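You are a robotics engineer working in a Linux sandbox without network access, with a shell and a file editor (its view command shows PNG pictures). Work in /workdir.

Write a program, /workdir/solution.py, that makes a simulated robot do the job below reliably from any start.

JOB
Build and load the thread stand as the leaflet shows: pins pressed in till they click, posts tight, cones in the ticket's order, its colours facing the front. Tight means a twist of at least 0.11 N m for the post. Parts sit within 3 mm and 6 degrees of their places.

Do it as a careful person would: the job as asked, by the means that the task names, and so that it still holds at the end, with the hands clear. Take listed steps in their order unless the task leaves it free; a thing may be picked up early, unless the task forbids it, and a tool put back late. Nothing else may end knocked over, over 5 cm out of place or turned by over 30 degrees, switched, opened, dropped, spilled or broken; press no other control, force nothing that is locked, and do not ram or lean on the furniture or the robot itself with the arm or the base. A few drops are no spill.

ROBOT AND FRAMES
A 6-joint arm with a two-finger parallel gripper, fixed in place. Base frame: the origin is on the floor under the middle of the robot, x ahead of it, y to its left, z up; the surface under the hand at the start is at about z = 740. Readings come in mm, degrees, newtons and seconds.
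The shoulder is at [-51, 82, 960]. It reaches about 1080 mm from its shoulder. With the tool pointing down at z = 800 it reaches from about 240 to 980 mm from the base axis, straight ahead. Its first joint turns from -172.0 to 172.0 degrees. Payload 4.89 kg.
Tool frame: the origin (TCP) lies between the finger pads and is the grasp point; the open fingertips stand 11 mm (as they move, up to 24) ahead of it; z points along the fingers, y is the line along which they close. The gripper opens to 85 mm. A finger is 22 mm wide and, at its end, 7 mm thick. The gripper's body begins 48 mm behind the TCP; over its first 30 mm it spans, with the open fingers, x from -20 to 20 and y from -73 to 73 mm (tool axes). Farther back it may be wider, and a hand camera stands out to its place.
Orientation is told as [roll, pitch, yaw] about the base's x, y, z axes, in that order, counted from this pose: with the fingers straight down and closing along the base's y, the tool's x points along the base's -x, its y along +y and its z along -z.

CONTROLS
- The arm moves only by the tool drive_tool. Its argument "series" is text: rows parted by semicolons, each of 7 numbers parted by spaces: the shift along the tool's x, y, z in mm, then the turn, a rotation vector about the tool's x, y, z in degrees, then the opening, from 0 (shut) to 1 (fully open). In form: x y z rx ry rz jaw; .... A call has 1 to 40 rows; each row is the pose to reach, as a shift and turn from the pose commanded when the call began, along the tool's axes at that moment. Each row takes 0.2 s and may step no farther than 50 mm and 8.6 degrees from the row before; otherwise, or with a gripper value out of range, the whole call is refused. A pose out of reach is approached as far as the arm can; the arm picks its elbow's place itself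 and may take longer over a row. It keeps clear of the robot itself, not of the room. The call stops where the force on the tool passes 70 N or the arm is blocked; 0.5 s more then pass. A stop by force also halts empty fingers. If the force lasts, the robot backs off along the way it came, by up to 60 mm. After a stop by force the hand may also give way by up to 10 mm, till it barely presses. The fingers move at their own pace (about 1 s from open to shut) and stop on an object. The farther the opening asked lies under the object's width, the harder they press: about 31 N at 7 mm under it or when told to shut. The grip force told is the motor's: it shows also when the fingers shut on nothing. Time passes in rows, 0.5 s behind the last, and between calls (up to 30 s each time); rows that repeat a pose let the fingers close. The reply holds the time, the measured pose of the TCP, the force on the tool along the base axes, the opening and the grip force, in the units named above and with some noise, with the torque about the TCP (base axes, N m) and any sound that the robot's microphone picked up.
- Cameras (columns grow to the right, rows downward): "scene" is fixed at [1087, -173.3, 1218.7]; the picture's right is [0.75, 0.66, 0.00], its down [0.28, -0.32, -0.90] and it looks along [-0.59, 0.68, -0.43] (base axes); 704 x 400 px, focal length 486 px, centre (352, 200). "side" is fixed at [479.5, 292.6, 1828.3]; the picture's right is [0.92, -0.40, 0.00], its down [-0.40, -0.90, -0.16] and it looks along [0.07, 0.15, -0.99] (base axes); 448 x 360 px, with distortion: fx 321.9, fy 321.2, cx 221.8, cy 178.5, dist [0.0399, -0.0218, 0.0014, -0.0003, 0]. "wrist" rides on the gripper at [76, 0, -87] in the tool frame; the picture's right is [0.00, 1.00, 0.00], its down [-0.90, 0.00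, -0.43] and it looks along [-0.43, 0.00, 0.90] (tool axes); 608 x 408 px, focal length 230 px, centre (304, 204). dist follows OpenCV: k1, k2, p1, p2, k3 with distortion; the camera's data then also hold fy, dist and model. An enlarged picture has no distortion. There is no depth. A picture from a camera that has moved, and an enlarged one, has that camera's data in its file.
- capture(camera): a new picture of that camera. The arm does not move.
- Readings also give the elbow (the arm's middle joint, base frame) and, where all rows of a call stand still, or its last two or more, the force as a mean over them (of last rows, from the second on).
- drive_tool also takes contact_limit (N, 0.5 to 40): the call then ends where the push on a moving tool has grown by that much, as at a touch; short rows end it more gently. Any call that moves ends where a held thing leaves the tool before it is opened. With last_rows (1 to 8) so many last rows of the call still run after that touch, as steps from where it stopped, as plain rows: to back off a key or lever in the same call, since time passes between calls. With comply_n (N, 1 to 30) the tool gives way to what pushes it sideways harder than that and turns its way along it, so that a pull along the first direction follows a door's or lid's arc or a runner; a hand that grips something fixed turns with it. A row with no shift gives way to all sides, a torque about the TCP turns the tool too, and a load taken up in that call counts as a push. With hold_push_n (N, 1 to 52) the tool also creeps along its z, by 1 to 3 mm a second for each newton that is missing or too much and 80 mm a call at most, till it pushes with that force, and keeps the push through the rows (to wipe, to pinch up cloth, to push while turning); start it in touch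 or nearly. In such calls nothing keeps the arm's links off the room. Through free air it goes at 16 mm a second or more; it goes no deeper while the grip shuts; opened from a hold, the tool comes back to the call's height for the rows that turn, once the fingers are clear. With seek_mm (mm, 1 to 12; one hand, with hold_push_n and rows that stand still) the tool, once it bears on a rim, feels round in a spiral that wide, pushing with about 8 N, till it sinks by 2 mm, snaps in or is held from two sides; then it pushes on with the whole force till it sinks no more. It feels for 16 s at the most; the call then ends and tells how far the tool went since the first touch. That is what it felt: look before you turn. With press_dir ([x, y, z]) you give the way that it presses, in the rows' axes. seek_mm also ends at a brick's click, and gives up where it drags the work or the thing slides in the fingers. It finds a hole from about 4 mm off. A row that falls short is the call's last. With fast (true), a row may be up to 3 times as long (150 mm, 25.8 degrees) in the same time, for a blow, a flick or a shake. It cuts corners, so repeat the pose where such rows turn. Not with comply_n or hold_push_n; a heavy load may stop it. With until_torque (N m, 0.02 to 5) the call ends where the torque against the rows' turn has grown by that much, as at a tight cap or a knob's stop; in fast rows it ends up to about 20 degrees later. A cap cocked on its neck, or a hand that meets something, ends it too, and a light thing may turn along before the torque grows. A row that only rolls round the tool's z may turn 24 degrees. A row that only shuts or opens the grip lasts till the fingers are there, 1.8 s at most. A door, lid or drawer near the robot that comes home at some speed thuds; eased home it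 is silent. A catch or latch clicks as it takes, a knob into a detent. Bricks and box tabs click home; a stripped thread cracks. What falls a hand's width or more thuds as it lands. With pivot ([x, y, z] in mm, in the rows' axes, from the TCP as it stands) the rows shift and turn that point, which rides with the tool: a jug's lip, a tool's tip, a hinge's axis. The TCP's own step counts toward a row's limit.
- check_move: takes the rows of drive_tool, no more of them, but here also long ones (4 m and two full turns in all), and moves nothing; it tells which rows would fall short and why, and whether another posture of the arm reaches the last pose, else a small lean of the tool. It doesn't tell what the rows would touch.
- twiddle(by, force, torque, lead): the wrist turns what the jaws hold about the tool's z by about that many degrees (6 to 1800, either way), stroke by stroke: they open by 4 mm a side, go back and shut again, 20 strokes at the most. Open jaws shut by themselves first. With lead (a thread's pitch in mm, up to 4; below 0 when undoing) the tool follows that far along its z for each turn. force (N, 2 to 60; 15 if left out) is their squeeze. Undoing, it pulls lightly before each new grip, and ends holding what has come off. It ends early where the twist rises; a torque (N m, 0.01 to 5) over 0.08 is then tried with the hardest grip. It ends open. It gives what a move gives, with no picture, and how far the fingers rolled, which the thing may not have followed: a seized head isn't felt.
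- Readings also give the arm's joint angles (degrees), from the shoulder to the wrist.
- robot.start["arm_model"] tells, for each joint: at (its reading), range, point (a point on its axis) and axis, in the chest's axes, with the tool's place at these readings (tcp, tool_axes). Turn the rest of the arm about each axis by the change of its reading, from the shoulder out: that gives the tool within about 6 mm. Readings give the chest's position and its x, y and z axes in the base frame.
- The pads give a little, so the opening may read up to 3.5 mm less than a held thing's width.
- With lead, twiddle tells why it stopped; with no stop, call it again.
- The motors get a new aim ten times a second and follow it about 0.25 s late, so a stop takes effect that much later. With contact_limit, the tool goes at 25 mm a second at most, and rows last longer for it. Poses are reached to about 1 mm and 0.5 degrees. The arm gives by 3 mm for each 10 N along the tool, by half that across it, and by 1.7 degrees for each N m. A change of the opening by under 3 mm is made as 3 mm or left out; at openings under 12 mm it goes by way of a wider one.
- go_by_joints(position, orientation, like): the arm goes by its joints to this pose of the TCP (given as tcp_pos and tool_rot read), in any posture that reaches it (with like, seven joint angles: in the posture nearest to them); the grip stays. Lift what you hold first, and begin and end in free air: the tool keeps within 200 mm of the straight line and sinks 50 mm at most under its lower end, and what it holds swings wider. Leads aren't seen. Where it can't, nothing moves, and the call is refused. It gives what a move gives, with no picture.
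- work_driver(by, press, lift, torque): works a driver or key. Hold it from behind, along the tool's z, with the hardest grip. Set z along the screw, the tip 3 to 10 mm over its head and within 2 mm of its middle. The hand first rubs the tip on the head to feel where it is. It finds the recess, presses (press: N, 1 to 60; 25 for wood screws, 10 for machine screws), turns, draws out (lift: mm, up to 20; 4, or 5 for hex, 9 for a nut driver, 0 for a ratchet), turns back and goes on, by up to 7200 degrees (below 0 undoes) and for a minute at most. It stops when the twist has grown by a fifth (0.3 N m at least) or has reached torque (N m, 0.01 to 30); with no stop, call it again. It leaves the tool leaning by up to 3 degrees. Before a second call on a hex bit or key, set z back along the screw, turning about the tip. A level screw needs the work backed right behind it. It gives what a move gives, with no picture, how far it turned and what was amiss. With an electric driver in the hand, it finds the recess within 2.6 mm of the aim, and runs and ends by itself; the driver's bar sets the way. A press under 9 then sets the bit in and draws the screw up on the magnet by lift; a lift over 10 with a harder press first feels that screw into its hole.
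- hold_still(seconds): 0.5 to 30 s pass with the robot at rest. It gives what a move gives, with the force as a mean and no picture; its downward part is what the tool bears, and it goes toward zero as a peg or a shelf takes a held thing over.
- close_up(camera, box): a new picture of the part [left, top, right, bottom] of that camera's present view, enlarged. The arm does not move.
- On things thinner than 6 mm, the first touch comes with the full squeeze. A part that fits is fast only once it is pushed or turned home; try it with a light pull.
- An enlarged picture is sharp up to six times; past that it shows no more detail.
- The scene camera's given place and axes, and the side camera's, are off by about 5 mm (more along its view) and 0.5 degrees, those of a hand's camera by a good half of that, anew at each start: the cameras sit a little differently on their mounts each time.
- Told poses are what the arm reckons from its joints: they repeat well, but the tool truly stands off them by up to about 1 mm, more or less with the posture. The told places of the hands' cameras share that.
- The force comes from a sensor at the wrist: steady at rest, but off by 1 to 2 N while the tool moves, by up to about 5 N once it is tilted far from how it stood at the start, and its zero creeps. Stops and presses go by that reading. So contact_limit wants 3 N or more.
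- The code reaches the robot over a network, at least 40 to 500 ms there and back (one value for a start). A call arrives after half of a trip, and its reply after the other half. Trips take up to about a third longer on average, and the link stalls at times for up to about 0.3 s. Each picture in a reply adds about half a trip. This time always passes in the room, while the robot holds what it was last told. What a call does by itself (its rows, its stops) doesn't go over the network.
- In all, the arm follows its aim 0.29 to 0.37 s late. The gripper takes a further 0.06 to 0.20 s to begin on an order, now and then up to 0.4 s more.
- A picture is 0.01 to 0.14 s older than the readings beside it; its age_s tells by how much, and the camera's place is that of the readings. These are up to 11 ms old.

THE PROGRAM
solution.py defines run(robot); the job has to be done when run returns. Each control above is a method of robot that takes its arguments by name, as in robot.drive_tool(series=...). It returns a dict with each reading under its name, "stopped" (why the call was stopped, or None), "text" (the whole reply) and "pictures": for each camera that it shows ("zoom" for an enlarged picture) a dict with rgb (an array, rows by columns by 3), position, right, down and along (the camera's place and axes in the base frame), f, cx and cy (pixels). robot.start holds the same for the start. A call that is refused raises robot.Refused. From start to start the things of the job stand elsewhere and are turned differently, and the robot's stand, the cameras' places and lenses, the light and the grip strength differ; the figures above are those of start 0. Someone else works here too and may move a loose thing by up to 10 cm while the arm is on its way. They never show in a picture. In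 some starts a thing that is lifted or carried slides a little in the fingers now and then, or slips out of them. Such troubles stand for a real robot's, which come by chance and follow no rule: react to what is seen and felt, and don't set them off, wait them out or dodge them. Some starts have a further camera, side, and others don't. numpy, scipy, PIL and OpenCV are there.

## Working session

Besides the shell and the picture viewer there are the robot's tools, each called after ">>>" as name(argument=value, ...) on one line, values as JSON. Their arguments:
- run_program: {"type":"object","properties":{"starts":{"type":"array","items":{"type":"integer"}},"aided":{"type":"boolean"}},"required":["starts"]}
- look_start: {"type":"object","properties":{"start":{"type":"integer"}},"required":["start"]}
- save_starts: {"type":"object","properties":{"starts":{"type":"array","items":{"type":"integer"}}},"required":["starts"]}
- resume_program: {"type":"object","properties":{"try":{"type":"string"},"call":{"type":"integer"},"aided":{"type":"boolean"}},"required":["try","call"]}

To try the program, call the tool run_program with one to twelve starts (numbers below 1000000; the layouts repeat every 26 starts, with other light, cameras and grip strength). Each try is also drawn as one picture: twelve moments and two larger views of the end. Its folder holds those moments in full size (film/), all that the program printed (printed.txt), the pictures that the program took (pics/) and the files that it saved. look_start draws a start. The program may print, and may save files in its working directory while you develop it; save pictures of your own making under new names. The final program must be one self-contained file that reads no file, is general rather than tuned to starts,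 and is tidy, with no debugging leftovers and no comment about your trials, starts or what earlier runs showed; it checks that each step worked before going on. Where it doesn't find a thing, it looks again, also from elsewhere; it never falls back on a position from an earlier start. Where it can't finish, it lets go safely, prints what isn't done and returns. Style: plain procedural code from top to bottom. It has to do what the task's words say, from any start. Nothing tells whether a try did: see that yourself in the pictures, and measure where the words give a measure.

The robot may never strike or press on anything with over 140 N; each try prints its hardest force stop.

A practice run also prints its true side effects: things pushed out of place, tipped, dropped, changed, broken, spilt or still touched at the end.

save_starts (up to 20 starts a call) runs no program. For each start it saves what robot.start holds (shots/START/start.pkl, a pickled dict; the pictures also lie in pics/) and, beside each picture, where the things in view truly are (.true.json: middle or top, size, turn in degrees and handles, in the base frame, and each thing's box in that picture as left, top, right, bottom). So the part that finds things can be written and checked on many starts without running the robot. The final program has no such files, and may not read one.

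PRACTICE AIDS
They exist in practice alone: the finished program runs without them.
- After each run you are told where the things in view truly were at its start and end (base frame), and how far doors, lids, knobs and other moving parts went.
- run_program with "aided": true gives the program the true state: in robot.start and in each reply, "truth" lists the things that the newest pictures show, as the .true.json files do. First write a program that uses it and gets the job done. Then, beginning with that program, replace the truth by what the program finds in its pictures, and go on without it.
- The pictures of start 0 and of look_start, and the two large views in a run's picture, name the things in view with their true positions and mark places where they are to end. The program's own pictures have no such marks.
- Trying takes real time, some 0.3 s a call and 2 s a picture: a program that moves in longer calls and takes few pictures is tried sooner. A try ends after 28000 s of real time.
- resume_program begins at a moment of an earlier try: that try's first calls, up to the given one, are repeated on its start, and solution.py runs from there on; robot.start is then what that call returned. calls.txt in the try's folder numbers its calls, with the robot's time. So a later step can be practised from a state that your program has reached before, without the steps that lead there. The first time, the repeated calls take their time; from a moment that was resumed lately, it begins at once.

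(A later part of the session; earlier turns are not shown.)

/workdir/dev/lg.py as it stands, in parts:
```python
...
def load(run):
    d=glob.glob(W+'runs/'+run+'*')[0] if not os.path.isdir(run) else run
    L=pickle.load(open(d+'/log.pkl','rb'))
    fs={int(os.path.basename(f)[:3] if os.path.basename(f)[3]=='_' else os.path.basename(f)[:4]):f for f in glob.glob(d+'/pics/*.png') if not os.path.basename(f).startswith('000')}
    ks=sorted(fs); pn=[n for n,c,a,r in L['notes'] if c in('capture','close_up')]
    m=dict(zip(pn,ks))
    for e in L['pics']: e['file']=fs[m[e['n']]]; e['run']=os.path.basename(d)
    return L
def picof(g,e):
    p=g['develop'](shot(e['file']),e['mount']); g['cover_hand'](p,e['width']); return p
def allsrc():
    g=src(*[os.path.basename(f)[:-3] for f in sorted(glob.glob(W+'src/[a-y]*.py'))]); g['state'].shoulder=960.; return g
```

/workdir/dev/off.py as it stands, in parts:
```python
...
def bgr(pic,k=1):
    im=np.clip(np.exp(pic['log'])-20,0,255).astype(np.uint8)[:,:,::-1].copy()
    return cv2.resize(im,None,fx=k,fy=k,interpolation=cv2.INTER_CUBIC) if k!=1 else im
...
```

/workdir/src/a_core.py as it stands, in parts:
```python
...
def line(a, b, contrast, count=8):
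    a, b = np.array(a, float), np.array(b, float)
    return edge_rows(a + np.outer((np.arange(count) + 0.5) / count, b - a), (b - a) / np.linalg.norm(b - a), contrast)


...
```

```bash
cd /workdir && cat src/e_motion.py src/f_survey.py src/z_debug.py; cat dev/sh.sh dev/fin.py dev/x/drops.py dev/x/resume.py build.py dev/ed.py
```

```text
# ---------------------------------------------------------------- moving the arm

FIRST_AXIS = np.array([60.0, 0.0])
DOWN = turn(y=180)


def hand_pose(point, yaw, lean=0.0):
    """Fingers down at this point; a lean swings them away from the camera's side."""
    return shift(*point) @ turn(z=yaw) @ DOWN @ turn(y=-lean)


def raised(pose, by):
    return shift(z=by) @ pose


def wrist_links(pose):
    """For this hand pose: where the wrist's last two axes meet, and the ways its two links lead from there to the forearm."""
    wrist = pose[:3, 3] - 242 * pose[:3, 2]
    out = wrist[:2] - FIRST_AXIS
    first = np.arctan2(out[1], out[0]) - np.arcsin(min(1.0, 134 / np.hypot(*out)))
    across = np.array([np.sin(first), -np.cos(first), 0])
    return wrist, unit(np.cross(pose[:3, 2], across)), across


def wrist_beads(pose):
    wrist, inward, across = wrist_links(pose)
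    return np.array([(*(wrist + 100 * inward + along * across), 58) for along in (-15, 60, 134)])


def arm_strain(pose):
    """How far the arm is stretched for this pose, and its last joint's angle."""
    wrist, inward, across = wrist_links(pose)
    return (np.linalg.norm(wrist + 100 * inward + 134 * across - [*FIRST_AXIS, state.shoulder]),
            heading([inward @ pose[:3, 0], -inward @ pose[:3, 1]]))


def reachable(pose):
    stretch, last = arm_strain(pose)
    return 260 < stretch < 800 and abs(last) < 155 and lowest(wrist_beads(pose)) > TABLE + 15


def within_reach(pose):
    while arm_strain(pose)[0] > 804:
        inward = FIRST_AXIS - pose[:2, 3]
        pose = shift(*inward * 2 / np.linalg.norm(inward)) @ pose
    return pose


def unfold(pose):
    """A hand pose as place, yaw (counted so that the last joint keeps to its range) and swing."""
    _, _, z, w = Rotation.from_matrix((pose @ DOWN)[:3, :3]).as_quat()
    middle = heading(pose[:2, 3] - FIRST_AXIS) - 12
    yaw = middle + wrap(2 * heading([w, z]) - middle)
    return np.r_[pose[:3, 3], yaw, untwist(turn(z=-yaw) @ pose @ DOWN)[3:5]]


def between(a, b, step=30.0):
    """Poses that lead straight from a to b, a row apart."""
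    a, b = unfold(a), unfold(b)
    count = int(np.ceil(max(np.linalg.norm((b - a)[:3]) / step, np.linalg.norm((b - a)[3:]) / 8, 0.01)))
    return [shift(*v[:3]) @ turn(z=v[3]) @ turn(*v[4:]) @ DOWN for v in np.linspace(a, b, count + 1)[1:]]


def hand_now():
    return shift(*state.reply["tcp_pos"]) @ turn(z=state.reply["tool_rot"][2]) @ turn(y=state.reply["tool_rot"][1]) \
        @ turn(x=state.reply["tool_rot"][0]) @ DOWN


def height_over(pose):
    return hand_now()[2, 3] - pose[2, 3]


def call(control, **arguments):
    try:
        state.reply = {**state.reply, **getattr(state.robot, control)(**arguments)}
    except state.robot.Refused as refusal:
        raise Trouble(f"the robot refused a call: {refusal}") from None
    state.sounds += [line for line in state.reply["text"].splitlines() if line.startswith("heard")]
    dbg_call(control, arguments)  #D
    return state.reply


def check_grip():
    """Notices when the held part has left the fingers."""
    part = state.held
    if part and ("left the tool" in (state.reply["stopped"] or "") or state.reply["grip_width"] < 0.9):
        state.aim = hand_now()
        lose(part, hand_now() @ part["pose"])
        raise Trouble(f"the {part['kind']} slipped out of the fingers")


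def drive(poses, **options):
    """Drives through these poses and tells why the arm stopped short, if it did."""
    while poses:
        rows = [np.r_[untwist(inverse(state.aim) @ pose), state.opening / 85] for pose in poses[:40]]
        count = next((i for i, row in enumerate(rows) if np.linalg.norm(row[3:6]) > 160), len(rows))
        reply = call("drive_tool", series="; ".join(" ".join(f"{v:.3f}" for v in row) for row in rows[:count]), **options)
        check_grip()
        state.aim, poses = poses[count - 1], poses[count:]
        if reply["stopped"] or "hold_push_n" in options:
            state.aim = hand_now()
            return reply["stopped"]
    error = untwist(inverse(state.aim) @ hand_now())
    if np.linalg.norm(state.reply["force"]) < 4:
        state.aim = state.aim @ twist(error * (1.0 if np.abs(error).max() > 2 else 0.3))
    return None


def glide(poses):
    """Drives through free air."""
    stopped = drive(poses + poses[-1:] * 2)
    if stopped:
        raise Trouble(f"the arm was stopped: {stopped}")


def move(goal, step=30.0):
    glide(between(state.aim, goal, step))


def feel(goal, limit=4.0, step=4.0):
    """Moves gently toward the goal and ends at a touch; tells whether there was one."""
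    return drive(between(state.aim, goal, step) + [goal], contact_limit=limit) is not None


def set_opening(opening):
    state.opening = opening
    return drive([state.aim])


def withdraw(by):
    glide([within_reach(pose) for pose in between(state.aim, raised(state.aim, by), 15)])


def travel(goal, opening=None):
    """Goes straight up, across at the lowest height with room to spare, and straight down."""
    start = state.aim
    opening = state.opening if opening is None else opening
    spheres = np.vstack([moving_beads(state.reply["grip_width"]), finger_beads(opening)])
    for z in np.arange(max(start[2, 3], goal[2, 3]), 1250, 15):
        tops = [raised(pose, z - pose[2, 3]) for pose in (start, goal)]
        across = [within_reach(pose) for pose in tops[:1] + between(*tops)]
        if clearance(across, spheres) > 22:
            break
    if z > start[2, 3] + 1:
        glide([within_reach(pose) for pose in between(start, tops[0], 20)])
    state.opening = opening
    glide(across[1:])
    if z > goal[2, 3] + 1:
        glide([within_reach(pose) for pose in between(tops[1], goal, 20)])


# ---------------------------------------------------------------- looking

def wide_picture():
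    pic = develop(call("capture", camera="wrist")["pictures"]["wrist"], state.mount)
    cover_hand(pic, state.reply["grip_width"])
    dbg_pic(pic)  #D
    return pic


def close_picture(points, margin=12.0):
    """An enlarged picture that takes in these points."""
    lens = state.robot.start["pictures"]["wrist"]
    camera = dict(eye=hand_now() @ CAMERA @ state.mount, f=lens["f"], centre=np.array([lens["cx"], lens["cy"]]))
    pixels = project(camera, np.atleast_2d(points))
    size = 2 * camera["centre"]
    share = np.clip(((np.ptp(pixels, axis=0) + 2 * margin / pixel_size(camera, shift(*np.atleast_2d(points)[0]))) / size).max(), 1 / 6, 0.98)
    middle = np.clip((pixels.min(0) + pixels.max(0)) / 2, size * share / 2, size * (1 - share / 2))
    box = [int(round(v)) for v in (*(middle - size * share / 2), *(middle + size * share / 2))]
    pic = develop(call("close_up", camera="wrist", box=box)["pictures"]["zoom"], state.mount)
    cover_hand(pic, state.reply["grip_width"])
    dbg_pic(pic)  #D
    return pic


def hover(pose):
    """Takes the open hand to this pose, or as near above it as reach and room allow."""
    while clearance([within_reach(pose)], hand_beads(85)) < 25:
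        pose = raised(pose, 15)
    travel(within_reach(pose), 85.0)


def look_down(point, yaw, z=1050.0):
    """A wide picture from above this point."""
    hover(hand_pose((*point[:2], z), yaw) @ shift(x=-30))
    return wide_picture()
# ---------------------------------------------------------------- getting to know the bench

def base_pose():
    return pose_of(one("base"))


def base_yaw():
    """The hand's yaw that has the camera on the base's front side."""
    return heading(base_pose()[:2, 1])


def find_base():
    """Sweeps the bench, beginning where the scene camera looks."""
    scene = state.robot.start["pictures"]["scene"]
    middle = scene["position"] + scene["along"] * (TABLE - scene["position"][2]) / scene["along"][2]
    for radius in (680, 520):
        for offset in (0, -22, 22, -44, 44, -66):
            azimuth = np.clip(heading(middle[:2] - FIRST_AXIS) + offset, -60, 100)
            take_stock([look_down(apply(shift(*FIRST_AXIS) @ turn(z=azimuth), (radius, 0, 0)), azimuth, 1090)], ["base"])
            if one("base"):
                return
    raise Failure("the base was not found")


def missing():
    return [kind for kind in KINDS if sum(thing["kind"] == kind for thing in state.things) < KINDS[kind][0]]


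def survey():
    """Looks over the bench round the base, and from further places while things are missing."""
    pics = [look_down(apply(base_pose(), (u, v, 0)), base_yaw())
            for u, v in ((0, 90), (350, 60), (330, -130), (0, -130), (-400, -130), (-380, 90))]
    take_stock(pics[:1], ["leaflet"])
    take_stock(pics, LOOSE)
    for u, v, twisted in ((-480, 240, 60), (-220, 220, -60), (-600, -20, 60), (-200, -260, 60), (200, -260, -60),
                          (520, -60, -60), (250, 200, 60), (0, 160, 90)):
        if missing():
            pics.append(look_down(apply(base_pose(), (u, v, 0)), base_yaw() + twisted, 1070))
            take_stock(pics[-1:], LOOSE + ["leaflet"] * (one("leaflet") is None))
    if set(missing()) & set(LOOSE):
        raise Failure("not found: " + ", ".join(missing()))
    return pics


def fill_holder(pics):
    """Notes the pins and posts in the holder, and the ticket in its stand."""
    holder, stand = one("holder"), one("stand")
    holder["pose"] = max((holder["pose"] @ turn(z=way) for way in (0, 180)),
                         key=lambda pose: sum(match(pic, pin_edges, pose @ place) for pic in pics for place in HOLDER_PINS))
    state.things += [dict(kind="pin", on=holder, pose=place) for place in HOLDER_PINS]
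    state.things += [dict(kind="post", on=holder, pose=place) for place in HOLDER_POSTS]
    state.things.append(dict(kind="ticket", on=stand, pose=shift(z=8)))


def calibrate():
    """Finds how the wrist camera really sits, from the base's holes seen from several sides."""
    sightings = []
    for u, height, twisted in ((-110, 190, -45), (0, 190, -90), (0, 80, -90), (0, 80, 0), (0, 300, 0), (0, 190, 90), (0, 80, 90), (110, 190, 45)):
        pose = hand_pose(apply(base_pose(), (u, 0, height)), base_yaw() + twisted)
        if not reachable(pose) or clearance([pose], hand_beads(85)) < 25:
            continue
        travel(pose, 85.0)
        pic = close_picture(apply(base_pose(), [(x, 0, 0) for x in HOLES]), 25)
        guess, _ = search(pic, lambda eye: np.vstack([ring(3.9, -0.8, -1.5 * BRIGHT, 12, x) for x in HOLES]), base_pose(), 14, 2, 1.0)
        for x in HOLES:
            hole, score = fit(pic, hole_edges, guess @ shift(x), 3, 0, 0.6)
            if score > 0.8:
                sightings.append((pic, x, project(pic, hole[:3, 3])))
    if len(sightings) < 12:
        raise Failure("the base's holes were not seen well enough")

    def misfit(values):
        base = base_pose() @ twist([*values[6:8], 0, 0, 0, values[8]])
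        errors = [(project(dict(pic, eye=pic["told"] @ twist(values[:6])), apply(base, (x, 0, 0))) - pixel) * pixel_size(pic, base)
                  for pic, x, pixel in sightings]
        return np.r_[np.concatenate(errors), values[:6] / [25, 25, 25, 3, 3, 3]]

    values = least_squares(misfit, np.zeros(9), loss="soft_l1", f_scale=0.3).x
    dbg("calib", len(sightings), values, np.std(misfit(values)))  #D
    state.mount = twist(values[:6])
    one("base")["pose"] = base_pose() @ twist([*values[6:8], 0, 0, 0, values[8]])


def check_base(pic):
    """Makes sure of the base's place, for it stands loose. Tells whether it has been moved."""
    seen, score = max((fit(pic, base_edges, base_pose(), *effort) for effort in ((6, 1, 1.0), (100, 20, 5.0))), key=lambda option: option[1])
    seen, score = fit(pic, base_edges, seen, 4, 1, 1.0)
    change = untwist(inverse(base_pose()) @ seen)
    dbg("base", score, match(pic, base_edges, base_pose()), change[[0, 1, 5]])  #D
    moved = score > max(0.5, match(pic, base_edges, base_pose()) + 0.15) and np.hypot(*change[:2]) + 2 * abs(change[5]) > 2.5
    if moved:
        dbg("BASE MOVED")  #D
        one("base")["pose"] = seen
    return moved


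def get_bearings():
    find_base()
    pics = survey()
    fill_holder(pics)
    calibrate()
    for pic in pics:
        pic["eye"] = pic["told"] @ state.mount
    take_stock(pics, LOOSE)
    state.table = np.median([pic["table"] for pic in pics], axis=0)
    state.bench = cv2.convexHull(np.array([pose_of(thing)[:2, 3] for thing in state.things], np.float32))
    dbg_world()  #D
import pickle  #D
LOG = dict(pics=[], notes=[])  #D
NAMES = {'seat': 'cone seat', 'cone': 'embroidery cone', 'rail': 'guide rail', 'ticket': 'colour ticket', 'pin': 'spool pin', 'post': 'post'}  #D
HEIGHT = dict(seat=22, cone=85, rail=12, ticket=48, pin=69, post=165)  #D
def dbg(*a):  #D
    with open('dbg.txt', 'a') as f: print(f"[{LOG.get('n', 0)}]", *[np.round(np.array(v, float), 2).tolist() if isinstance(v, (np.ndarray, float, np.floating)) else v for v in a], file=f)  #D
def dbg_call(control, arguments):  #D
    LOG['n'] = LOG.get('n', 0) + 1  #D
    r = state.reply  #D
    if r.get('truth') and r.get('pictures'): LOG['truth'] = r['truth']  #D
    heard = [l for l in r['text'].splitlines() if l.startswith('heard')]  #D
    LOG['notes'].append((LOG['n'], control, {k: v for k, v in arguments.items() if k != 'series'}, {k: v for k, v in r.items() if k not in ('pictures', 'truth')}))  #D
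    if r.get('stopped') or heard: dbg('   ', control, str(r['stopped'])[:17] + '..' + str(r['stopped'])[-28:], heard, r['tcp_pos'], r['force'], r['grip_width'])  #D
def dbg_pic(pic):  #D
    LOG['pics'].append(dict(n=LOG['n'], mount=state.mount, hand=hand_now(), width=state.reply['grip_width'], truth=state.reply.get('truth'), held=state.held and dict(state.held), things=[(t['kind'], pose_of(t), t['on'] and t['on']['kind']) for t in state.things]))  #D
def dbg_tag(tag, **kw):  #D
    LOG['pics'][-1].update(tag=tag, **kw)  #D
def dbg_err(kind, pose):  #D
    c = [t for t in LOG.get('truth', []) if t['name'] == NAMES.get(kind)]  #D
    if not c: return ''  #D
    mid = apply(pose, (0, 0, HEIGHT[kind] / 2))  #D
    t = min(c, key=lambda t: np.linalg.norm(t['centre'] - mid))  #D
    return f"e{np.round(mid - t['centre'], 1).tolist()}t{tilt_of(pose):.0f}/{t['tilt']}"  #D
def dbg_world():  #D
    B = inverse(base_pose())  #D
    dbg('base', base_pose()[:2, 3], heading(base_pose()[:2, 0]), ' '.join(f"{t['kind']}{np.round((B @ pose_of(t))[:2, 3]).astype(int).tolist()}{t.get('match', 0):.2f}" for t in state.things if t['on'] is None))  #D
def dbg_save():  #D
    pickle.dump(LOG, open('log.pkl', 'wb'))  #D
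def dbg_state(kind, goal):  #D
    LOG.setdefault('states', {})[LOG['n']] = pickle.dumps((kind, goal, {k: v for k, v in vars(state).items() if k not in ('robot', 'reply')}))  #D
#!/bin/bash
# short view of a debug log: dev/sh.sh RUN [from-pattern] [lines]
awk "/${2:-.}/{f=1} f" /workdir/runs/$1*/dbg.txt | grep -v -E '\] (base|grasp|locate|place|hole)|^\[[0-9]+\] ticket [0-9-]|drive_tool stopped.*as far' | awk '/found/{l=$1" "$2" "$4" "$5" "$6; next} {if (l!="" && $0 ~ /rescue|upright|shove|FAIL/) print l; l=""; print}' | sed 's/stopped in row/row/; s/pose is now the measured one/!/' | cut -c1-150 | head -${3:-60}
"finder test: python3 dev/fin.py KIND [run-glob] [n]"
import sys,time; sys.path.insert(0,'/workdir/dev')
from lg import *
g=allsrc(); st=g['state']; st.dice=np.random.default_rng(int(os.environ.get('SEED',0)))
g['dbg']=lambda *a:0; g['dbg_err']=lambda *a:''
N={'seat': 'cone seat', 'cone': 'embroidery cone', 'rail': 'guide rail', 'ticket': 'colour ticket', 'pin': 'spool pin', 'post': 'post'}
H=dict(seat=22, cone=85, rail=12, ticket=48, pin=69, post=165)
ORDER=[g['chroma'](np.log(np.array(c)+20.)-np.log(235)) for c in ((105,65,160),(220,155,185),(220,185,65),(70,125,70))]
def cases(kind,pat='*'):
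    for d in sorted(glob.glob(W+'runs/'+pat)):
        if not os.path.exists(d+'/log.pkl') or int(os.path.basename(d)[:3])<16: continue
        try: L=load(d)
        except Exception: continue
        P=L['pics']; old='016_' in d
        idx=[i for i,e in enumerate(P) if e.get('tag') in (('zoom',) if old else ('search','confirm')) and e['kind']==kind]
        if old: idx=idx[2::3]
        if not idx: continue
        p0=picof(g,P[2]); g['plan_view'](p0,740)
        for i in idx:
            e=P[i]; es=P[i-(2 if old else 3):i+1]
            part=e.get('part') or dict(kind=kind)
            if kind=='cone' and old:
                prev=[x for x in P if x['n']<e['n'] and x.get('tag')=='locate'][-1]; pp=picof(g,prev); pp['table']=p0['table']
                part['colour']=g['thread_colour'](pp,prev['est'])
            tr=[t for x in P[max(0,i-(2 if old else 3)):i+1][::-1] for t in (x['truth'] or []) if t['name']==N[kind]]
            known=[g['apply'](Q,(0,0,H[kind]/2)) for k,Q,o in e['things'] if k==kind]
            tr=[t for t in tr if all(np.linalg.norm(k-t['centre'])>12 for k in known)]
            yield dict(name=f"{e['run'][1:3]}.{e['run'][9:]}:{e['n']}",es=es,table=p0['table'],part=part,where=e['where'],size=e.get('size',170),truth=min(tr,key=lambda t:np.linalg.norm(t['centre']-e['where'])) if tr else None,truths=tr,things=e['things'],tag=e['tag'],mount=e['mount'])
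def setup(c):
    st.table=c['table']; st.things=[dict(kind=k,on=None,pose=P) for k,P,o in c['things']]
    st.order=ORDER
    return [picof(g,x) for x in c['es']]
def matte_im(p): return np.clip(p['matte'][...,None]*[0,130,130]+bgr(p)*.55,0,255).astype(np.uint8)
if __name__=='__main__':
    kind=sys.argv[1]; ims=[]; ns=[int(a) for a in sys.argv[3:]]; T=[]; F=[]; seen={}
    for c in cases(kind,sys.argv[2] if len(sys.argv)>2 else '*'):
        if ns and c['es'][-1]['n'] not in ns: continue
        t=c['truth']; there=t is not None and np.abs(np.array(t['centre'][:2])-c['where'][:2]).max()<c['size']
        key=(c['name'].split(':')[0],there,tuple(t['centre']) if t else 0); seen[key]=seen.get(key,0)+1
        if not ns and seen[key]>(2 if there else 4): continue
        pics=setup(c); t0=time.time(); sc,P=g['best_pose'](pics,c['part'],c['where'],c['size']); dt=time.time()-t0
        if t is not None and P is not None: t=min(c['truths'],key=lambda t:np.linalg.norm(g['apply'](P,(0,0,H[kind]/2))-t['centre']))
        err=g['apply'](P,(0,0,H[kind]/2))-t['centre'] if t is not None and P is not None else np.full(3,999.)
        ok=np.linalg.norm(err)<5 and abs(g['tilt_of'](P)-t['tilt'])<12
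        (T if ok else F).append(round(float(sc),2))
        if ns or (there and not ok) or (ok and sc<.6) or (not ok and sc>.35):
            print(c['name'],c['tag'],f"{dt:.1f}s",'there' if there else 'away','OK' if ok else '--',f"{sc:.2f}",np.round(err).astype(int).tolist(),f"t{g['tilt_of'](P):.0f}/{t and t['tilt']}" if P is not None else '',flush=True)
            for p in pics if ns else pics[:1]:
                im=matte_im(p)
                if P is not None: draw(g,im,p,lambda eye:g['silhouette'](kind,eye),P)
                cv2.putText(im,c['name'],(3,24),0,.8,(0,0,255),2); ims.append(im)
    print('true',len(T),sorted(T)[:8],'false',len(F),sorted(F)[::-1][:8])
    if ims: mont(ims,2 if len(ims)<=4 else 4,out=f'/tmp/{kind}.png',sc=1 if len(ims)<=4 else .6)
import random
FORCE = dict(at=None, todo={})
_drive, _pinch, _fit_part, _run = drive, pinch, fit_part, run
def drive(poses, **options):
    if state.held is not None and FORCE['at'] is not None:
        if FORCE['at'] < len(poses) or options:
            k = 0 if options else FORCE['at']; FORCE['at'] = None
            ps = [state.aim] * 3 if options else poses[:k + 3][:40]
            wide = min(85, state.reply['grip_width'] + 25)
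            rows = [np.r_[untwist(inverse(state.aim) @ p), (0 if i < k else wide) / 85] for i, p in enumerate(ps)]
            call("drive_tool", series="; ".join(" ".join(f"{v:.3f}" for v in row) for row in rows))
            dbg('FORCED DROP', state.held['kind'], hand_now()[:3, 3])
            state.opening = wide
            state.reply['stopped'] = 'the held thing left the tool'
            check_grip()
        FORCE['at'] -= len(poses)
    return _drive(poses, **options)
def pinch(*a):
    _pinch(*a)
    if FORCE.pop('armed', None):
        FORCE['at'] = random.randint(2, 26)
def fit_part(kind, goal):
    FORCE['armed'] = random.random() < CHANCE.get(kind, 0)
    dbg('=====', kind, goal[0, 3])
    _fit_part(kind, goal)
CHANCE = dict(pin=.25, post=.3, seat=.3, cone=.4, rail=.5, ticket=.5)
def run(robot):
    random.seed(int(robot.start['tcp_pos'][0] * 10) + int(robot.start['pictures']['wrist']['rgb'].sum()))
    _run(robot)
def run(robot):
    name, n = open('/workdir/dev/resume.txt').read().split()
    kind, goal, saved = pickle.loads(pickle.load(open(f'/workdir/runs/{name}/log.pkl', 'rb'))['states'][int(n)])
    vars(state).update(saved); state.robot, state.reply = robot, robot.start; LOG['n'] = int(n)
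    if 'wrist' not in robot.start.get('pictures', {}): robot.start['pictures'] = call('capture', camera='wrist')['pictures']
    try:
        fit_part(kind, goal); print('Done.')
    except (Trouble, Failure) as t:
        print('Not done', t)
    finally:
        dbg_save()
    stand_clear()
import sys, glob, re
final = 'final' in sys.argv
parts = [open(f).read() for f in sorted(glob.glob('/workdir/src/*.py'))]
extra = [a for a in sys.argv[1:] if a.endswith('.py')]
text = '\n\n'.join(p.rstrip('\n') + '\n' for p in parts + [open(e).read() for e in extra])
if final:
    text = ''.join(l for l in text.splitlines(True) if not l.rstrip().endswith('#D')).rstrip('\n') + '\n'
open('/workdir/solution.py', 'w').write(text)
compile(text, 'solution.py', 'exec'); print(len(text.splitlines()), 'lines')
def sub(f,a,b):
    f='/workdir/src/'+f; s=open(f).read(); assert s.count(a)==1,(f,s.count(a),a); open(f,'w').write(s.replace(a,b))
def span(f,a,b,new):
    f='/workdir/src/'+f; s=open(f).read(); i=s.index(a); j=s.index(b,i) if b else len(s); open(f,'w').write(s[:i]+new+s[j:])
```

```bash
cd /workdir && for s in 65 78 67; do echo "#### $s"; awk '/===== ticket/{f=1} f' runs/030_start$s/dbg.txt | cut -c1-190 | head -40; done; echo; echo "### 66";  awk '/===== ticket/{f=1} f' runs/030_start66/dbg.txt | cut -c1-190 | head -30
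```

```text
#### 65
[545] ===== ticket 0.0
[548] grasp ticket 17.96 (np.float64(138.53818399363973), 0)
[551] locate ticket 0.78 [-0.35, 0.72] e[-0.7, -0.6, 0.0]t0/0
[554] width 2.1 29.6 [-0.1, 0.3, 0.8]
[555]     drive_tool stopped in row 5:..pose is now the measured one [] [532.1, 377.6, 837.2] [0.0, -0.2, -0.1] 0.0
[555] TROUBLE the ticket slipped out of the fingers
[560] base 0.6 0.58 [0.42, 0.5, 0.06]
[569] found ticket 0.19e[123.7, 126.9, -1.9]t127/0 0.14e[72.2, 103.9, 83.5]t79/0 0.12e[120.5, 116.3, 54.0]t56/0
[577] found ticket 0.12e[89.5, 188.4, -15.9]t89/0 0.11e[54.1, 186.4, -16.4]t116/0 0.10e[136.8, 133.8, -12.9]t75/0
[585] found ticket 0.22e[2.4, -6.6, 9.5]t55/0 0.12e[4.0, -0.2, 13.6]t86/0 0.02e[18.3, -5.6, 61.4]t102/0
[593] found ticket 0.29e[127.3, 125.3, -7.8]t141/0 0.29e[88.8, 165.8, 0.3]t151/0 0.22e[106.8, 149.3, -6.2]t156/0
[601] found ticket 0.29e[130.0, 125.1, -4.6]t156/0 0.28e[121.8, 131.4, 3.3]t59/0 0.23e[105.4, 125.6, -12.3]t90/0
[609] found ticket 0.43e[-253.3, 370.7, -9.7]t166/0 0.20e[-55.2, 260.8, 60.6]t73/0 0.11e[-260.7, 351.8, -20.2]t97/0
[617] found ticket 0.04e[-217.2, 440.6, 20.2]t85/0 0.03e[-232.3, 423.6, 30.9]t67/0 -0.08e[-267.3, 438.8, 40.9]t134/0
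[625] found ticket -0.00e[162.7, -415.2, -30.8]t90/0 -0.01e[151.3, -421.3, -26.1]t90/0 -0.02e[109.3, -408.4, -31.0]t90/0
[633] found ticket 0.46e[41.8, 225.3, -7.8]t174/0 0.28e[40.4, 215.7, -6.6]t26/0 0.23e[66.7, 191.5, 3.5]t43/0
[641] found ticket 0.51e[83.0, 183.1, -7.6]t3/0 0.18e[63.9, 171.9, -11.6]t91/0 0.16e[70.4, 166.0, -12.3]t90/0
[641] FAILED the fallen ticket lies where the fingers cannot get at it
#### 78
[605] ===== ticket 0.0
[608] grasp ticket 18.24 (np.float64(113.69381183098393), 0)
[611] locate ticket 0.77 [0.12, -0.7] e[1.1, -1.0, 0.0]t0/0
[614] width 2.0 23.6 [0.0, 0.3, 0.4]
[615]     drive_tool stopped in row 6:..pose is now the measured one [] [527.7, 309.8, 837.8] [0.0, 0.5, -0.8] 0.0
[615] TROUBLE the ticket slipped out of the fingers
[620] base 0.54 0.54 [-0.24, -0.31, 0.08]
[629] found ticket 0.10e[109.5, 167.2, 23.4]t154/0 0.10e[119.8, 171.2, 25.0]t134/0 0.10e[111.2, 183.8, -6.7]t56/0
[637] found ticket 0.38e[14.0, -0.8, -4.2]t25/0 0.18e[-0.4, -4.9, -6.8]t97/0 0.17e[-21.3, 9.9, -9.4]t168/0
[645] found ticket 0.03e[-38.6, -56.3, -30.9]t90/0 0.03e[-28.6, -65.8, -30.6]t89/0 0.02e[-34.5, -56.5, -3.7]t90/0
[653] found ticket 0.21e[98.8, 234.6, -9.0]t70/0 0.19e[145.2, 194.3, -3.6]t90/0 0.11e[71.5, 212.6, 32.7]t123/0
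[661] found ticket 0.01e[168.2, -326.9, -11.3]t89/0 -0.01e[155.3, -339.7, -25.8]t89/0 -0.02e[83.9, -348.3, -30.9]t90/0
[669] found ticket 0.27e[132.6, 195.9, -8.0]t22/0 0.23e[122.8, 206.2, -2.3]t90/0 0.23e[127.3, 198.9, 10.0]t137/0
[677] found ticket 0.36e[127.3, 198.0, 1.2]t20/0 0.33e[126.1, 200.6, -8.0]t160/0 0.30e[124.6, 201.0, -6.8]t22/0
[685] found ticket 0.46e[120.7, 205.2, -8.7]t23/0 0.44e[130.7, 195.7, -10.5]t155/0 0.38e[130.7, 195.5, -9.7]t22/0
[693] found ticket 0.31e[-48.6, 447.4, -1.0]t99/0 0.30e[-49.0, 446.5, 0.4]t100/0 0.14e[-32.0, 434.6, -0.7]t87/0
[701] found ticket 0.12e[568.6, 35.7, 53.7]t73/0 0.10e[573.7, 36.6, 45.4]t104/0 0.02e[564.3, -21.0, 78.4]t91/0
[709] found ticket 0.21e[75.4, 254.9, -7.9]t18/0 0.19e[68.3, 235.6, -12.3]t90/0 0.18e[58.8, 270.8, 56.7]t39/0
[717] found ticket 0.32e[-183.2, 582.1, 2.9]t72/0 0.30e[-191.6, 580.0, -7.9]t168/0 0.28e[-193.9, 576.4, 2.4]t30/0
[725] found ticket 0.33e[-71.2, 489.9, 2.1]t74/0 0.29e[-150.7, 598.6, -6.3]t93/0 0.13e[-58.3, 508.2, 5.6]t136/0
[725] FAILED the ticket that fell was not found
#### 67
[464] ===== ticket 0.0
[467] grasp ticket 18.03 (np.float64(-42.0782005248118), 0)
[470] locate ticket 0.73 [-0.84, 1.1] e[-0.8, 0.5, 0.0]t0/0
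[473] width 2.0 24.7 [-0.7, -0.2, 0.2]
[477] base 0.56 0.51 [-0.83, -0.77, -0.34]
[479] FORCED DROP ticket [576.1, 433.8, 852.1]
[481] TROUBLE the ticket slipped out of the fingers
[486] base 0.53 0.49 [-0.3, -0.52, -0.06]
[495] found ticket 0.27e[77.1, 54.9, 11.2]t65/6 0.23e[113.0, 16.1, 8.0]t39/6 0.22e[94.6, 11.6, -4.5]t90/6
[503] found ticket 0.16e[125.6, 14.3, -2.0]t66/6 0.16e[89.7, 54.8, -4.2]t110/6 0.10e[116.0, 0.7, -4.0]t90/6
[511] found ticket 0.37e[103.7, 21.4, 18.1]t23/6 0.31e[109.0, 18.4, 11.1]t36/6 0.25e[102.3, 24.8, 20.8]t162/6
[519] found ticket 0.29e[69.1, 62.1, -0.8]t20/6 0.28e[93.5, 16.2, -22.3]t90/6 0.22e[94.0, 15.0, -13.3]t82/6
[527] found ticket 0.12e[49.6, -8.6, 68.0]t25/6 0.11e[48.0, -24.2, 66.6]t108/6 0.06e[5.1, -22.7, 51.4]t13/6
[535] found ticket 0.14e[-11.0, 48.7, 52.8]t56/6 0.05e[-32.7, 65.0, 72.0]t146/6 0.02e[-23.7, -24.4, 96.2]t88/6
[543] found ticket 0.30e[112.3, 14.8, 11.3]t143/6 0.26e[107.8, 21.3, 9.3]t21/6 0.25e[106.7, 20.5, 37.8]t27/6
[551] found ticket 0.25e[54.0, 77.3, 30.1]t124/6 0.19e[52.2, 77.5, 9.5]t28/6 0.13e[-110.9, 163.6, 73.2]t86/6
[559] found ticket -0.02e[45.5, -516.3, -23.0]t90/6 -0.02e[42.6, -491.2, -22.9]t90/6 -0.02e[59.4, -504.0, -23.0]t90/6
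[567] found ticket 0.12e[564.2, -148.7, 53.5]t135/6 0.07e[554.9, -145.3, 53.0]t69/6 0.00e[578.7, -228.0, 97.9]t147/6
[575] found ticket 0.40e[-199.0, 357.3, 6.5]t162/6 0.36e[-194.3, 362.2, 10.1]t78/6 0.17e[-207.2, 342.5, 12.6]t33/6
[584] found ticket 0.14e[-228.9, 299.2, 15.1]t84/6 0.10e[-156.1, 396.8, 12.0]t147/6 0.09e[-235.9, 299.6, 13.0]t63/6
[592] found ticket 0.47e[-69.6, 301.7, 3.6]t91/6 0.34e[-179.6, 371.7, 4.6]t168/6 0.23e[-67.4, 314.7, 2.0]t93/6
[600] found ticket 0.03e[-2.0, 343.5, 0.5]t87/6 0.01e[-10.4, 362.3, 4.6]t96/6 -0.00e[13.5, 362.5, -5.4]t42/6
[600] FAILED the ticket that fell was not found

### 66
[530] ===== ticket 0.0
[533] grasp ticket 18.16 (np.float64(-30.38801630085912), 0)
[536] locate ticket 0.79 [-0.78, 1.78] e[-1.3, -0.1, 0.0]t0/0
[539] width 2.2 24.0 [0.0, -0.7, -0.2]
[543] base 0.54 0.52 [-0.75, 0.24, -0.33]
[545]     drive_tool stopped in row 20..as far along as the tool got [] [581.5, 299.5, 818.9] [-0.6, -0.9, -0.6] 2.2
[545] ticket slid -3.26
[548] ticket 13 False [-0.34, -0.22, 12.9, 14.9, -0.09, 0.04] [-0.8, -0.5, -1.0]
[549] ticket 9 False [0.04, 0.08, 9.64, 12.2, -0.11, -0.06] [-0.3, 0.3, -0.2]
[550]     drive_tool stopped in row 4:..as far along as the tool got [] [590.1, 307.3, 818.6] [-0.7, -0.1, -1.0] 2.2
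[550] ticket 6 True [0.2, 0.69, 8.74, 9.8, 0.19, -0.09] [-0.7, -0.1, -1.0]
```

```bash
cd /workdir && cat dev/v1.py dev/lg.py | head -60; python3 - <<'E'
import pickle
for s,n in ((65,555),(78,615)):
    L=pickle.load(open(f'runs/030_start{s}/log.pkl','rb'))
    for k in L['notes']:
        if k[0] in (n-1,n): print(k[0],k[1],k[3]['text'][:700])
E
python3 dev/v1.py 030_start67 487 503
```

```text
import sys; sys.path.insert(0,'/workdir/dev')
from lg import *
L=load(sys.argv[1]); ns=[int(a) for a in sys.argv[2:]]
ims=[]
for e in L['pics']:
    if ns[0]<=e['n']<=ns[1]:
        im=cv2.imread(e['file']); cv2.putText(im,str(e['n']),(5,20),0,0.7,(0,0,255),2); ims.append(im)
cols=2 if len(ims)<=4 else 3
while len(ims)%cols: ims.append(ims[0]*0)
h,w=ims[0].shape[:2]
ims=[cv2.resize(i,(w,h)) for i in ims]
cv2.imwrite('/tmp/m.png',np.vstack([np.hstack(ims[i:i+cols]) for i in range(0,len(ims),cols)]))
import sys; sys.path.insert(0,'/workdir/dev')
from off import *
def load(run):
    d=glob.glob(W+'runs/'+run+'*')[0] if not os.path.isdir(run) else run
    L=pickle.load(open(d+'/log.pkl','rb'))
    fs={int(os.path.basename(f)[:3] if os.path.basename(f)[3]=='_' else os.path.basename(f)[:4]):f for f in glob.glob(d+'/pics/*.png') if not os.path.basename(f).startswith('000')}
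    ks=sorted(fs); pn=[n for n,c,a,r in L['notes'] if c in('capture','close_up')]
    m=dict(zip(pn,ks))
    for e in L['pics']: e['file']=fs[m[e['n']]]; e['run']=os.path.basename(d)
    return L
def picof(g,e):
    p=g['develop'](shot(e['file']),e['mount']); g['cover_hand'](p,e['width']); return p
def allsrc():
    g=src(*[os.path.basename(f)[:-3] for f in sorted(glob.glob(W+'src/[a-y]*.py'))]); g['state'].shoulder=960.; return g
554 drive_tool clock: 1335.8
tcp_pos: [532.6, 377.7, 798.5]
tool_rot: [-0.1, 0.1, -41.5]
force: [-0.1, 0.3, 0.8]
mean force: [-0.18, 0.15, 0.94]
torque: [-0.04, -0.01, 0.04]
grip_width: 2.1
grasp_force: 29.6
joint angles: [25.8, 31.1, 0.0, 105.2, 136.1, 89.9, 67.4]
elbow: [254.8, 102.0, 1323.9]
joints allow a turn about the tool's z of: [100.0, -240.0]
chest position: [-0.1, 0.0, 960.0]
chest axes: [[1.0, 0.0, 0.0], [0.0, 1.0, 0.0], [0.0, 0.0, 1.0]]
555 drive_tool clock: 1337.1
tcp_pos: [532.1, 377.6, 837.2]
tool_rot: [-0.1, 0.1, -41.5]
force: [0.0, -0.2, -0.1]
torque: [0.04, 0.0, -0.01]
grip_width: 0.0
grasp_force: 28.8
joint angles: [25.8, 27.3, 0.0, 103.8, 131.0, 89.9, 67.4]
elbow: [233.1, 90.9, 1338.0]
joints allow a turn about the tool's z of: [100.0, -240.0]
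chest position: [-0.1, 0.0, 960.0]
chest axes: [[1.0, 0.0, 0.0], [0.0, 1.0, 0.0], [0.0, 0.0, 1.0]]
stopped in row 5: the held thing left the tool; the commanded pose is now the measured one
614 drive_tool clock: 1595.8
tcp_pos: [528.0, 309.8, 798.3]
tool_rot: [-0.2, -0.2, 113.6]
force: [0.0, 0.3, 0.4]
mean force: [-0.21, 0.62, 0.65]
torque: [-0.05, -0.01, 0.0]
grip_width: 2.0
grasp_force: 23.6
joint angles: [19.6, 26.7, 0.0, 113.1, 140.0, 89.8, -94.0]
elbow: [238.1, 70.9, 1339.9]
joints allow a turn about the tool's z of: [270.0, -80.0]
chest position: [-0.1, 0.1, 960.0]
chest axes: [[1.0, 0.0, 0.0], [0.0, 1.0, 0.0], [0.0, 0.0, 1.0]]
615 drive_tool clock: 1597.9
tcp_pos: [527.7, 309.8, 837.8]
tool_rot: [-0.2, -0.2, 113.6]
force: [0.0, 0.5, -0.8]
mean force: [-0.53, 0.56, -0.38]
torque: [-0.09, 0.0, -0.02]
grip_width: 0.0
grasp_force: 24.0
joint angles: [19.6, 22.5, 0.0, 111.7, 134.4, 89.8, -94.0]
elbow: [211.0, 61.0, 1353.2]
joints allow a turn about the tool's z of: [270.0, -80.0]
chest position: [-0.1, 0.1, 960.0]
chest axes: [[1.0, 0.0, 0.0], [0.0, 1.0, 0.0], [0.0, 0.0, 1.0]]
stopped in row 6: the held thing left the tool; the commanded pose is now the measured one
```

View /tmp/m.png

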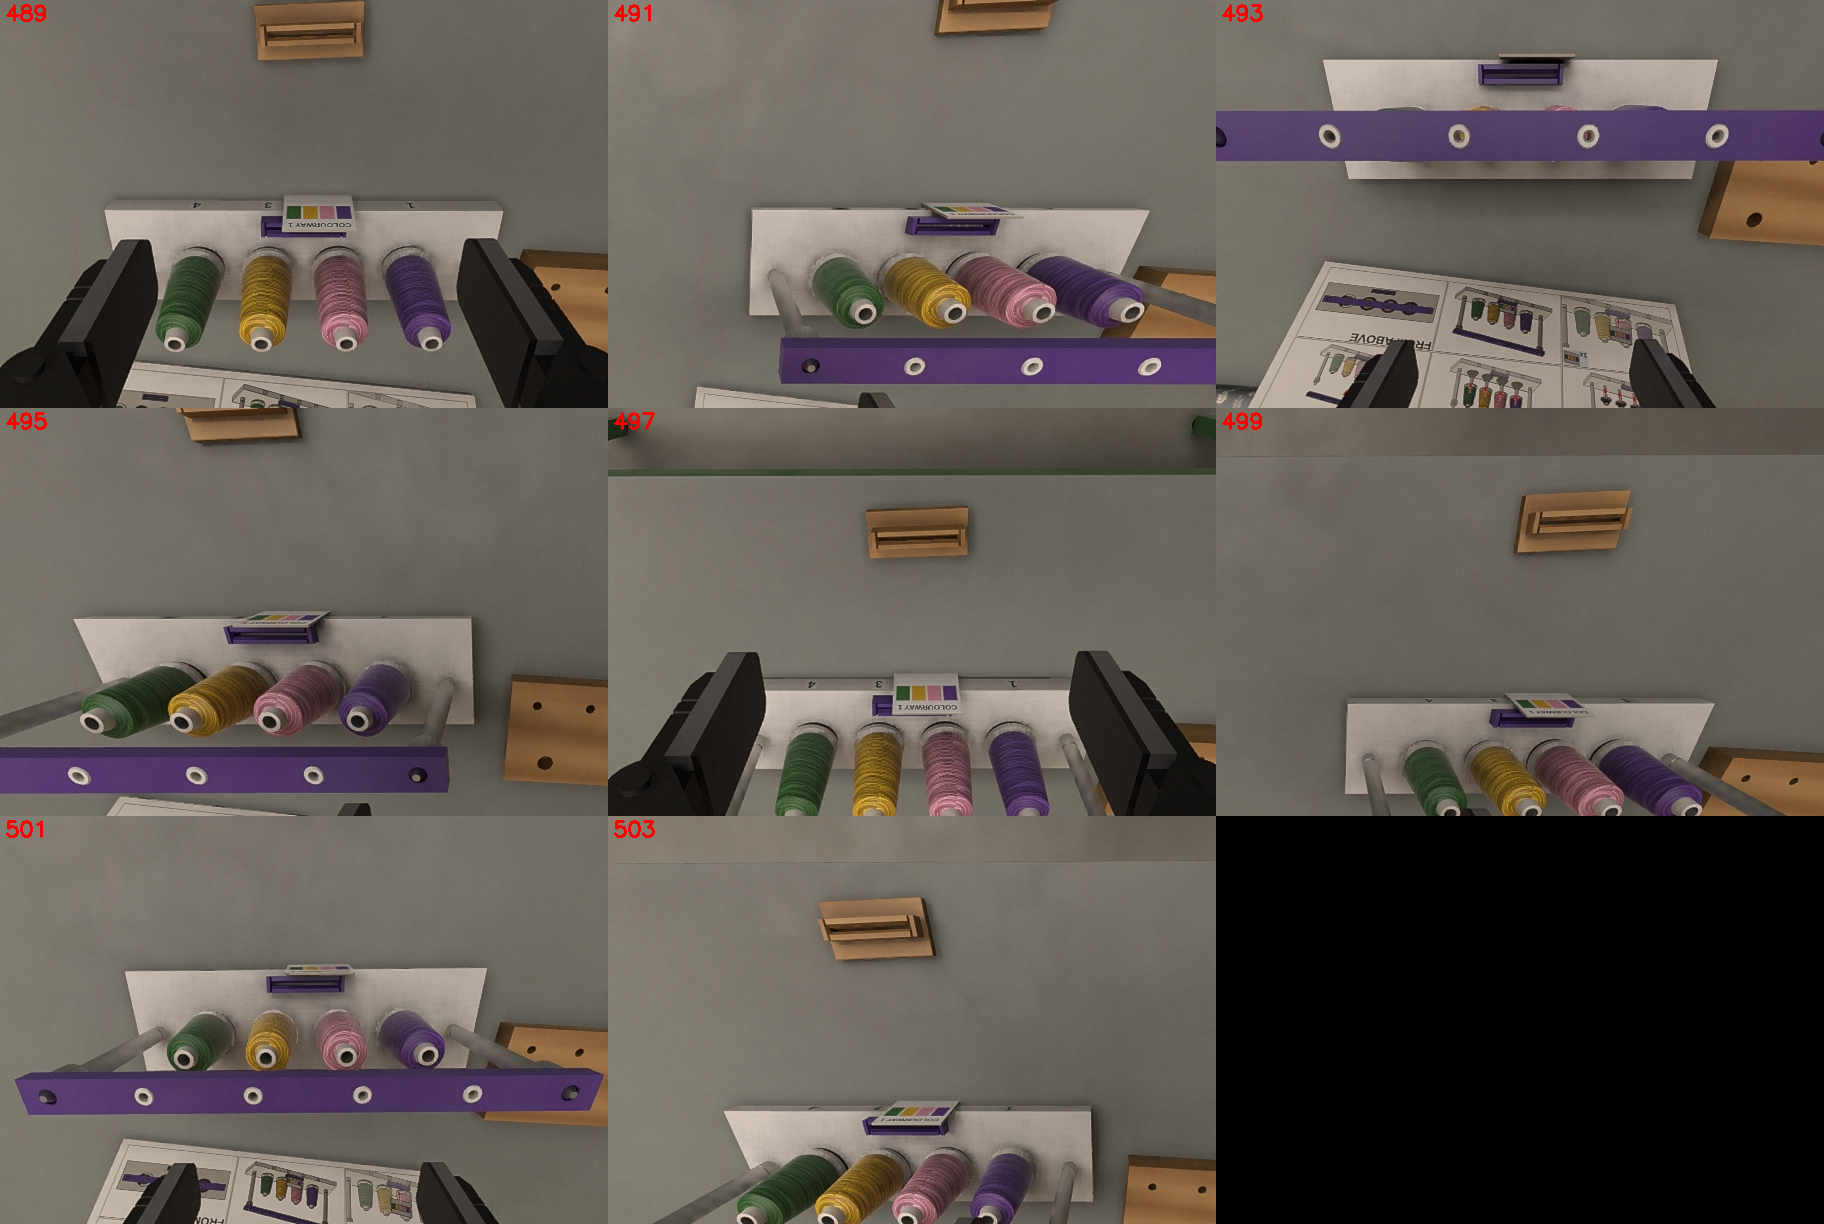

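```bash
cd /workdir && cat dev/off.py | head -40; python3 - <<'E'
import sys; sys.path.insert(0,'/workdir/dev')
from lg import *
g=allsrc(); st=g['state']
ims=[]
for s in (64,65,66,67,78,79):
    L=load(f'030_start{s}')
    S=[pickle.loads(v) for v in L['states'].values()]
    o=[x[2] for x in S if x[0]=='cone'][0]
    n=[k for k,v in L['states'].items() if pickle.loads(v)[0]=='cone'][0]
    print(s,np.round(o['order'],2).tolist())
    e=[e for e in L['pics'] if e['n']<=n][-1]
    p=picof(g,e); T=[P for k,P,on in e['things'] if k=='ticket'][0]
    x,z=np.meshgrid(np.arange(-36,36,.2),np.arange(54,0,-.2))
    px=g['project'](p,g['apply'](T,np.dstack([x,0*x-1,z])))
    im=cv2.remap(bgr(p),px.astype(np.float32),None,cv2.INTER_LINEAR)
    for zz in range(10,50,10): cv2.line(im,(0,int((54-zz)*5)),(15,int((54-zz)*5)),(0,0,255))
    for xx in range(-30,31,10): cv2.line(im,(int((36+xx)*5),0),(int((36+xx)*5),15),(0,0,255))
    ims.append(im)
cv2.imwrite('/tmp/m.png',np.vstack([np.hstack(ims[:3]),np.hstack(ims[3:])]))
E
```

```text
import json, glob, pickle, sys, os
import numpy as np, cv2
W='/workdir/'
def src(*names):
    g={}
    for n in names: exec(compile(open(W+'src/'+n+'.py').read(),n,'exec'),g)
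    return g
def shot(f):
    f=f[:-4] if f.endswith('.png') else f
    d=json.load(open(f+'.json')); d={k:(np.array(v) if isinstance(v,list) else v) for k,v in d.items()}
    d['rgb']=cv2.imread(f+'.png')[:,:,::-1].copy(); return d
def bgr(pic,k=1):
    im=np.clip(np.exp(pic['log'])-20,0,255).astype(np.uint8)[:,:,::-1].copy()
    return cv2.resize(im,None,fx=k,fy=k,interpolation=cv2.INTER_CUBIC) if k!=1 else im
def draw(g,im,pic,model,pose,k=1,col=None):
    _,px,n,c=g['lay_out'](pic,model,pose)
    w=max(1.5,0.6/g['pixel_size'](pic,pose))
    a=g['agreement'](cv2.GaussianBlur(pic['log'],(0,0),.5*w),px,n,c,w)
    for p,s in zip(px,a):
        if np.abs(p).max()<5000: cv2.circle(im,tuple(int(round(v)) for v in ((p+.5)*k-.5)*16),20,col or ((0,255,0) if s>.6 else (0,255,255) if s>.2 else (0,0,255)),-1,cv2.LINE_AA,4)
    return im
def mont(ims,cols,out='/tmp/a.png',sc=1):
    H=max(i.shape[0] for i in ims); Wd=max(i.shape[1] for i in ims); o=[]
    for i in ims:
        c=np.zeros((H,Wd,3),np.uint8); c[:i.shape[0],:i.shape[1]]=i; o.append(c)
    while len(o)%cols: o.append(o[0]*0)
    m=np.vstack([np.hstack(o[i:i+cols]) for i in range(0,len(o),cols)])
    cv2.imwrite(out,cv2.resize(m,None,fx=sc,fy=sc,interpolation=cv2.INTER_AREA) if sc!=1 else m)
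def top(g,pic,pose,hx,hy,res,grid=10):
    "rectified view on the xy plane of pose, y up"
    x,y=np.meshgrid(np.arange(-hx,hx,res),-np.arange(-hy,hy,res))
    im=g['sample'](pic['log'],g['project'](pic,g['apply'](pose,np.stack([x,y,0*x],-1))))
    im=np.clip(np.nan_to_num(np.exp(im)-20),0,255).astype(np.uint8)[:,:,::-1].copy()
    if grid:
        for v in np.arange(-(hx//grid)*grid,hx,grid):
            for w in np.arange(-(hy//grid)*grid,hy,grid):
                cv2.circle(im,(int(round((v+hx)/res)),int(round((hy-w)/res))),1,(0,0,255) if v==0 or w==0 else (255,255,0),-1)
    return im
64 [[-0.3100000023841858, -0.5799999833106995, -0.019999999552965164], [0.05999999865889549, -0.25999999046325684, -0.14000000059604645], [0.2199999988079071, 0.019999999552965164, -0.9300000071525574], [-0.4699999988079071, -0.10000000149011612, -0.5099999904632568]]
65 [[-0.33000001311302185, -0.5899999737739563, -0.019999999552965164], [0.029999999329447746, -0.2800000011920929, -0.14000000059604645], [0.1899999976158142, 0.0, -0.9200000166893005], [-0.5099999904632568, -0.11999999731779099, -0.4699999988079071]]
66 [[-0.3100000023841858, -0.6000000238418579, -0.019999999552965164], [0.05000000074505806, -0.2800000011920929, -0.15000000596046448], [0.20999999344348907, 0.009999999776482582, -0.9599999785423279], [-0.5, -0.11999999731779099, -0.5199999809265137]]
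67 [[-0.3100000023841858, -0.5799999833106995, -0.009999999776482582], [0.03999999910593033, -0.25999999046325684, -0.12999999523162842], [0.20000000298023224, 0.019999999552965164, -0.8999999761581421], [-0.5, -0.10000000149011612, -0.47999998927116394]]
78 [[-0.2800000011920929, -0.5400000214576721, -0.009999999776482582], [0.07000000029802322, -0.23000000417232513, -0.11999999731779099], [0.2199999988079071, 0.019999999552965164, -0.8700000047683716], [-0.4399999976158142, -0.09000000357627869, -0.4699999988079071]]
79 [[-0.28999999165534973, -0.5799999833106995, -0.009999999776482582], [0.07000000029802322, -0.25999999046325684, -0.14000000059604645], [0.23000000417232513, 0.019999999552965164, -0.9200000166893005], [-0.4699999988079071, -0.10000000149011612, -0.5]]
```

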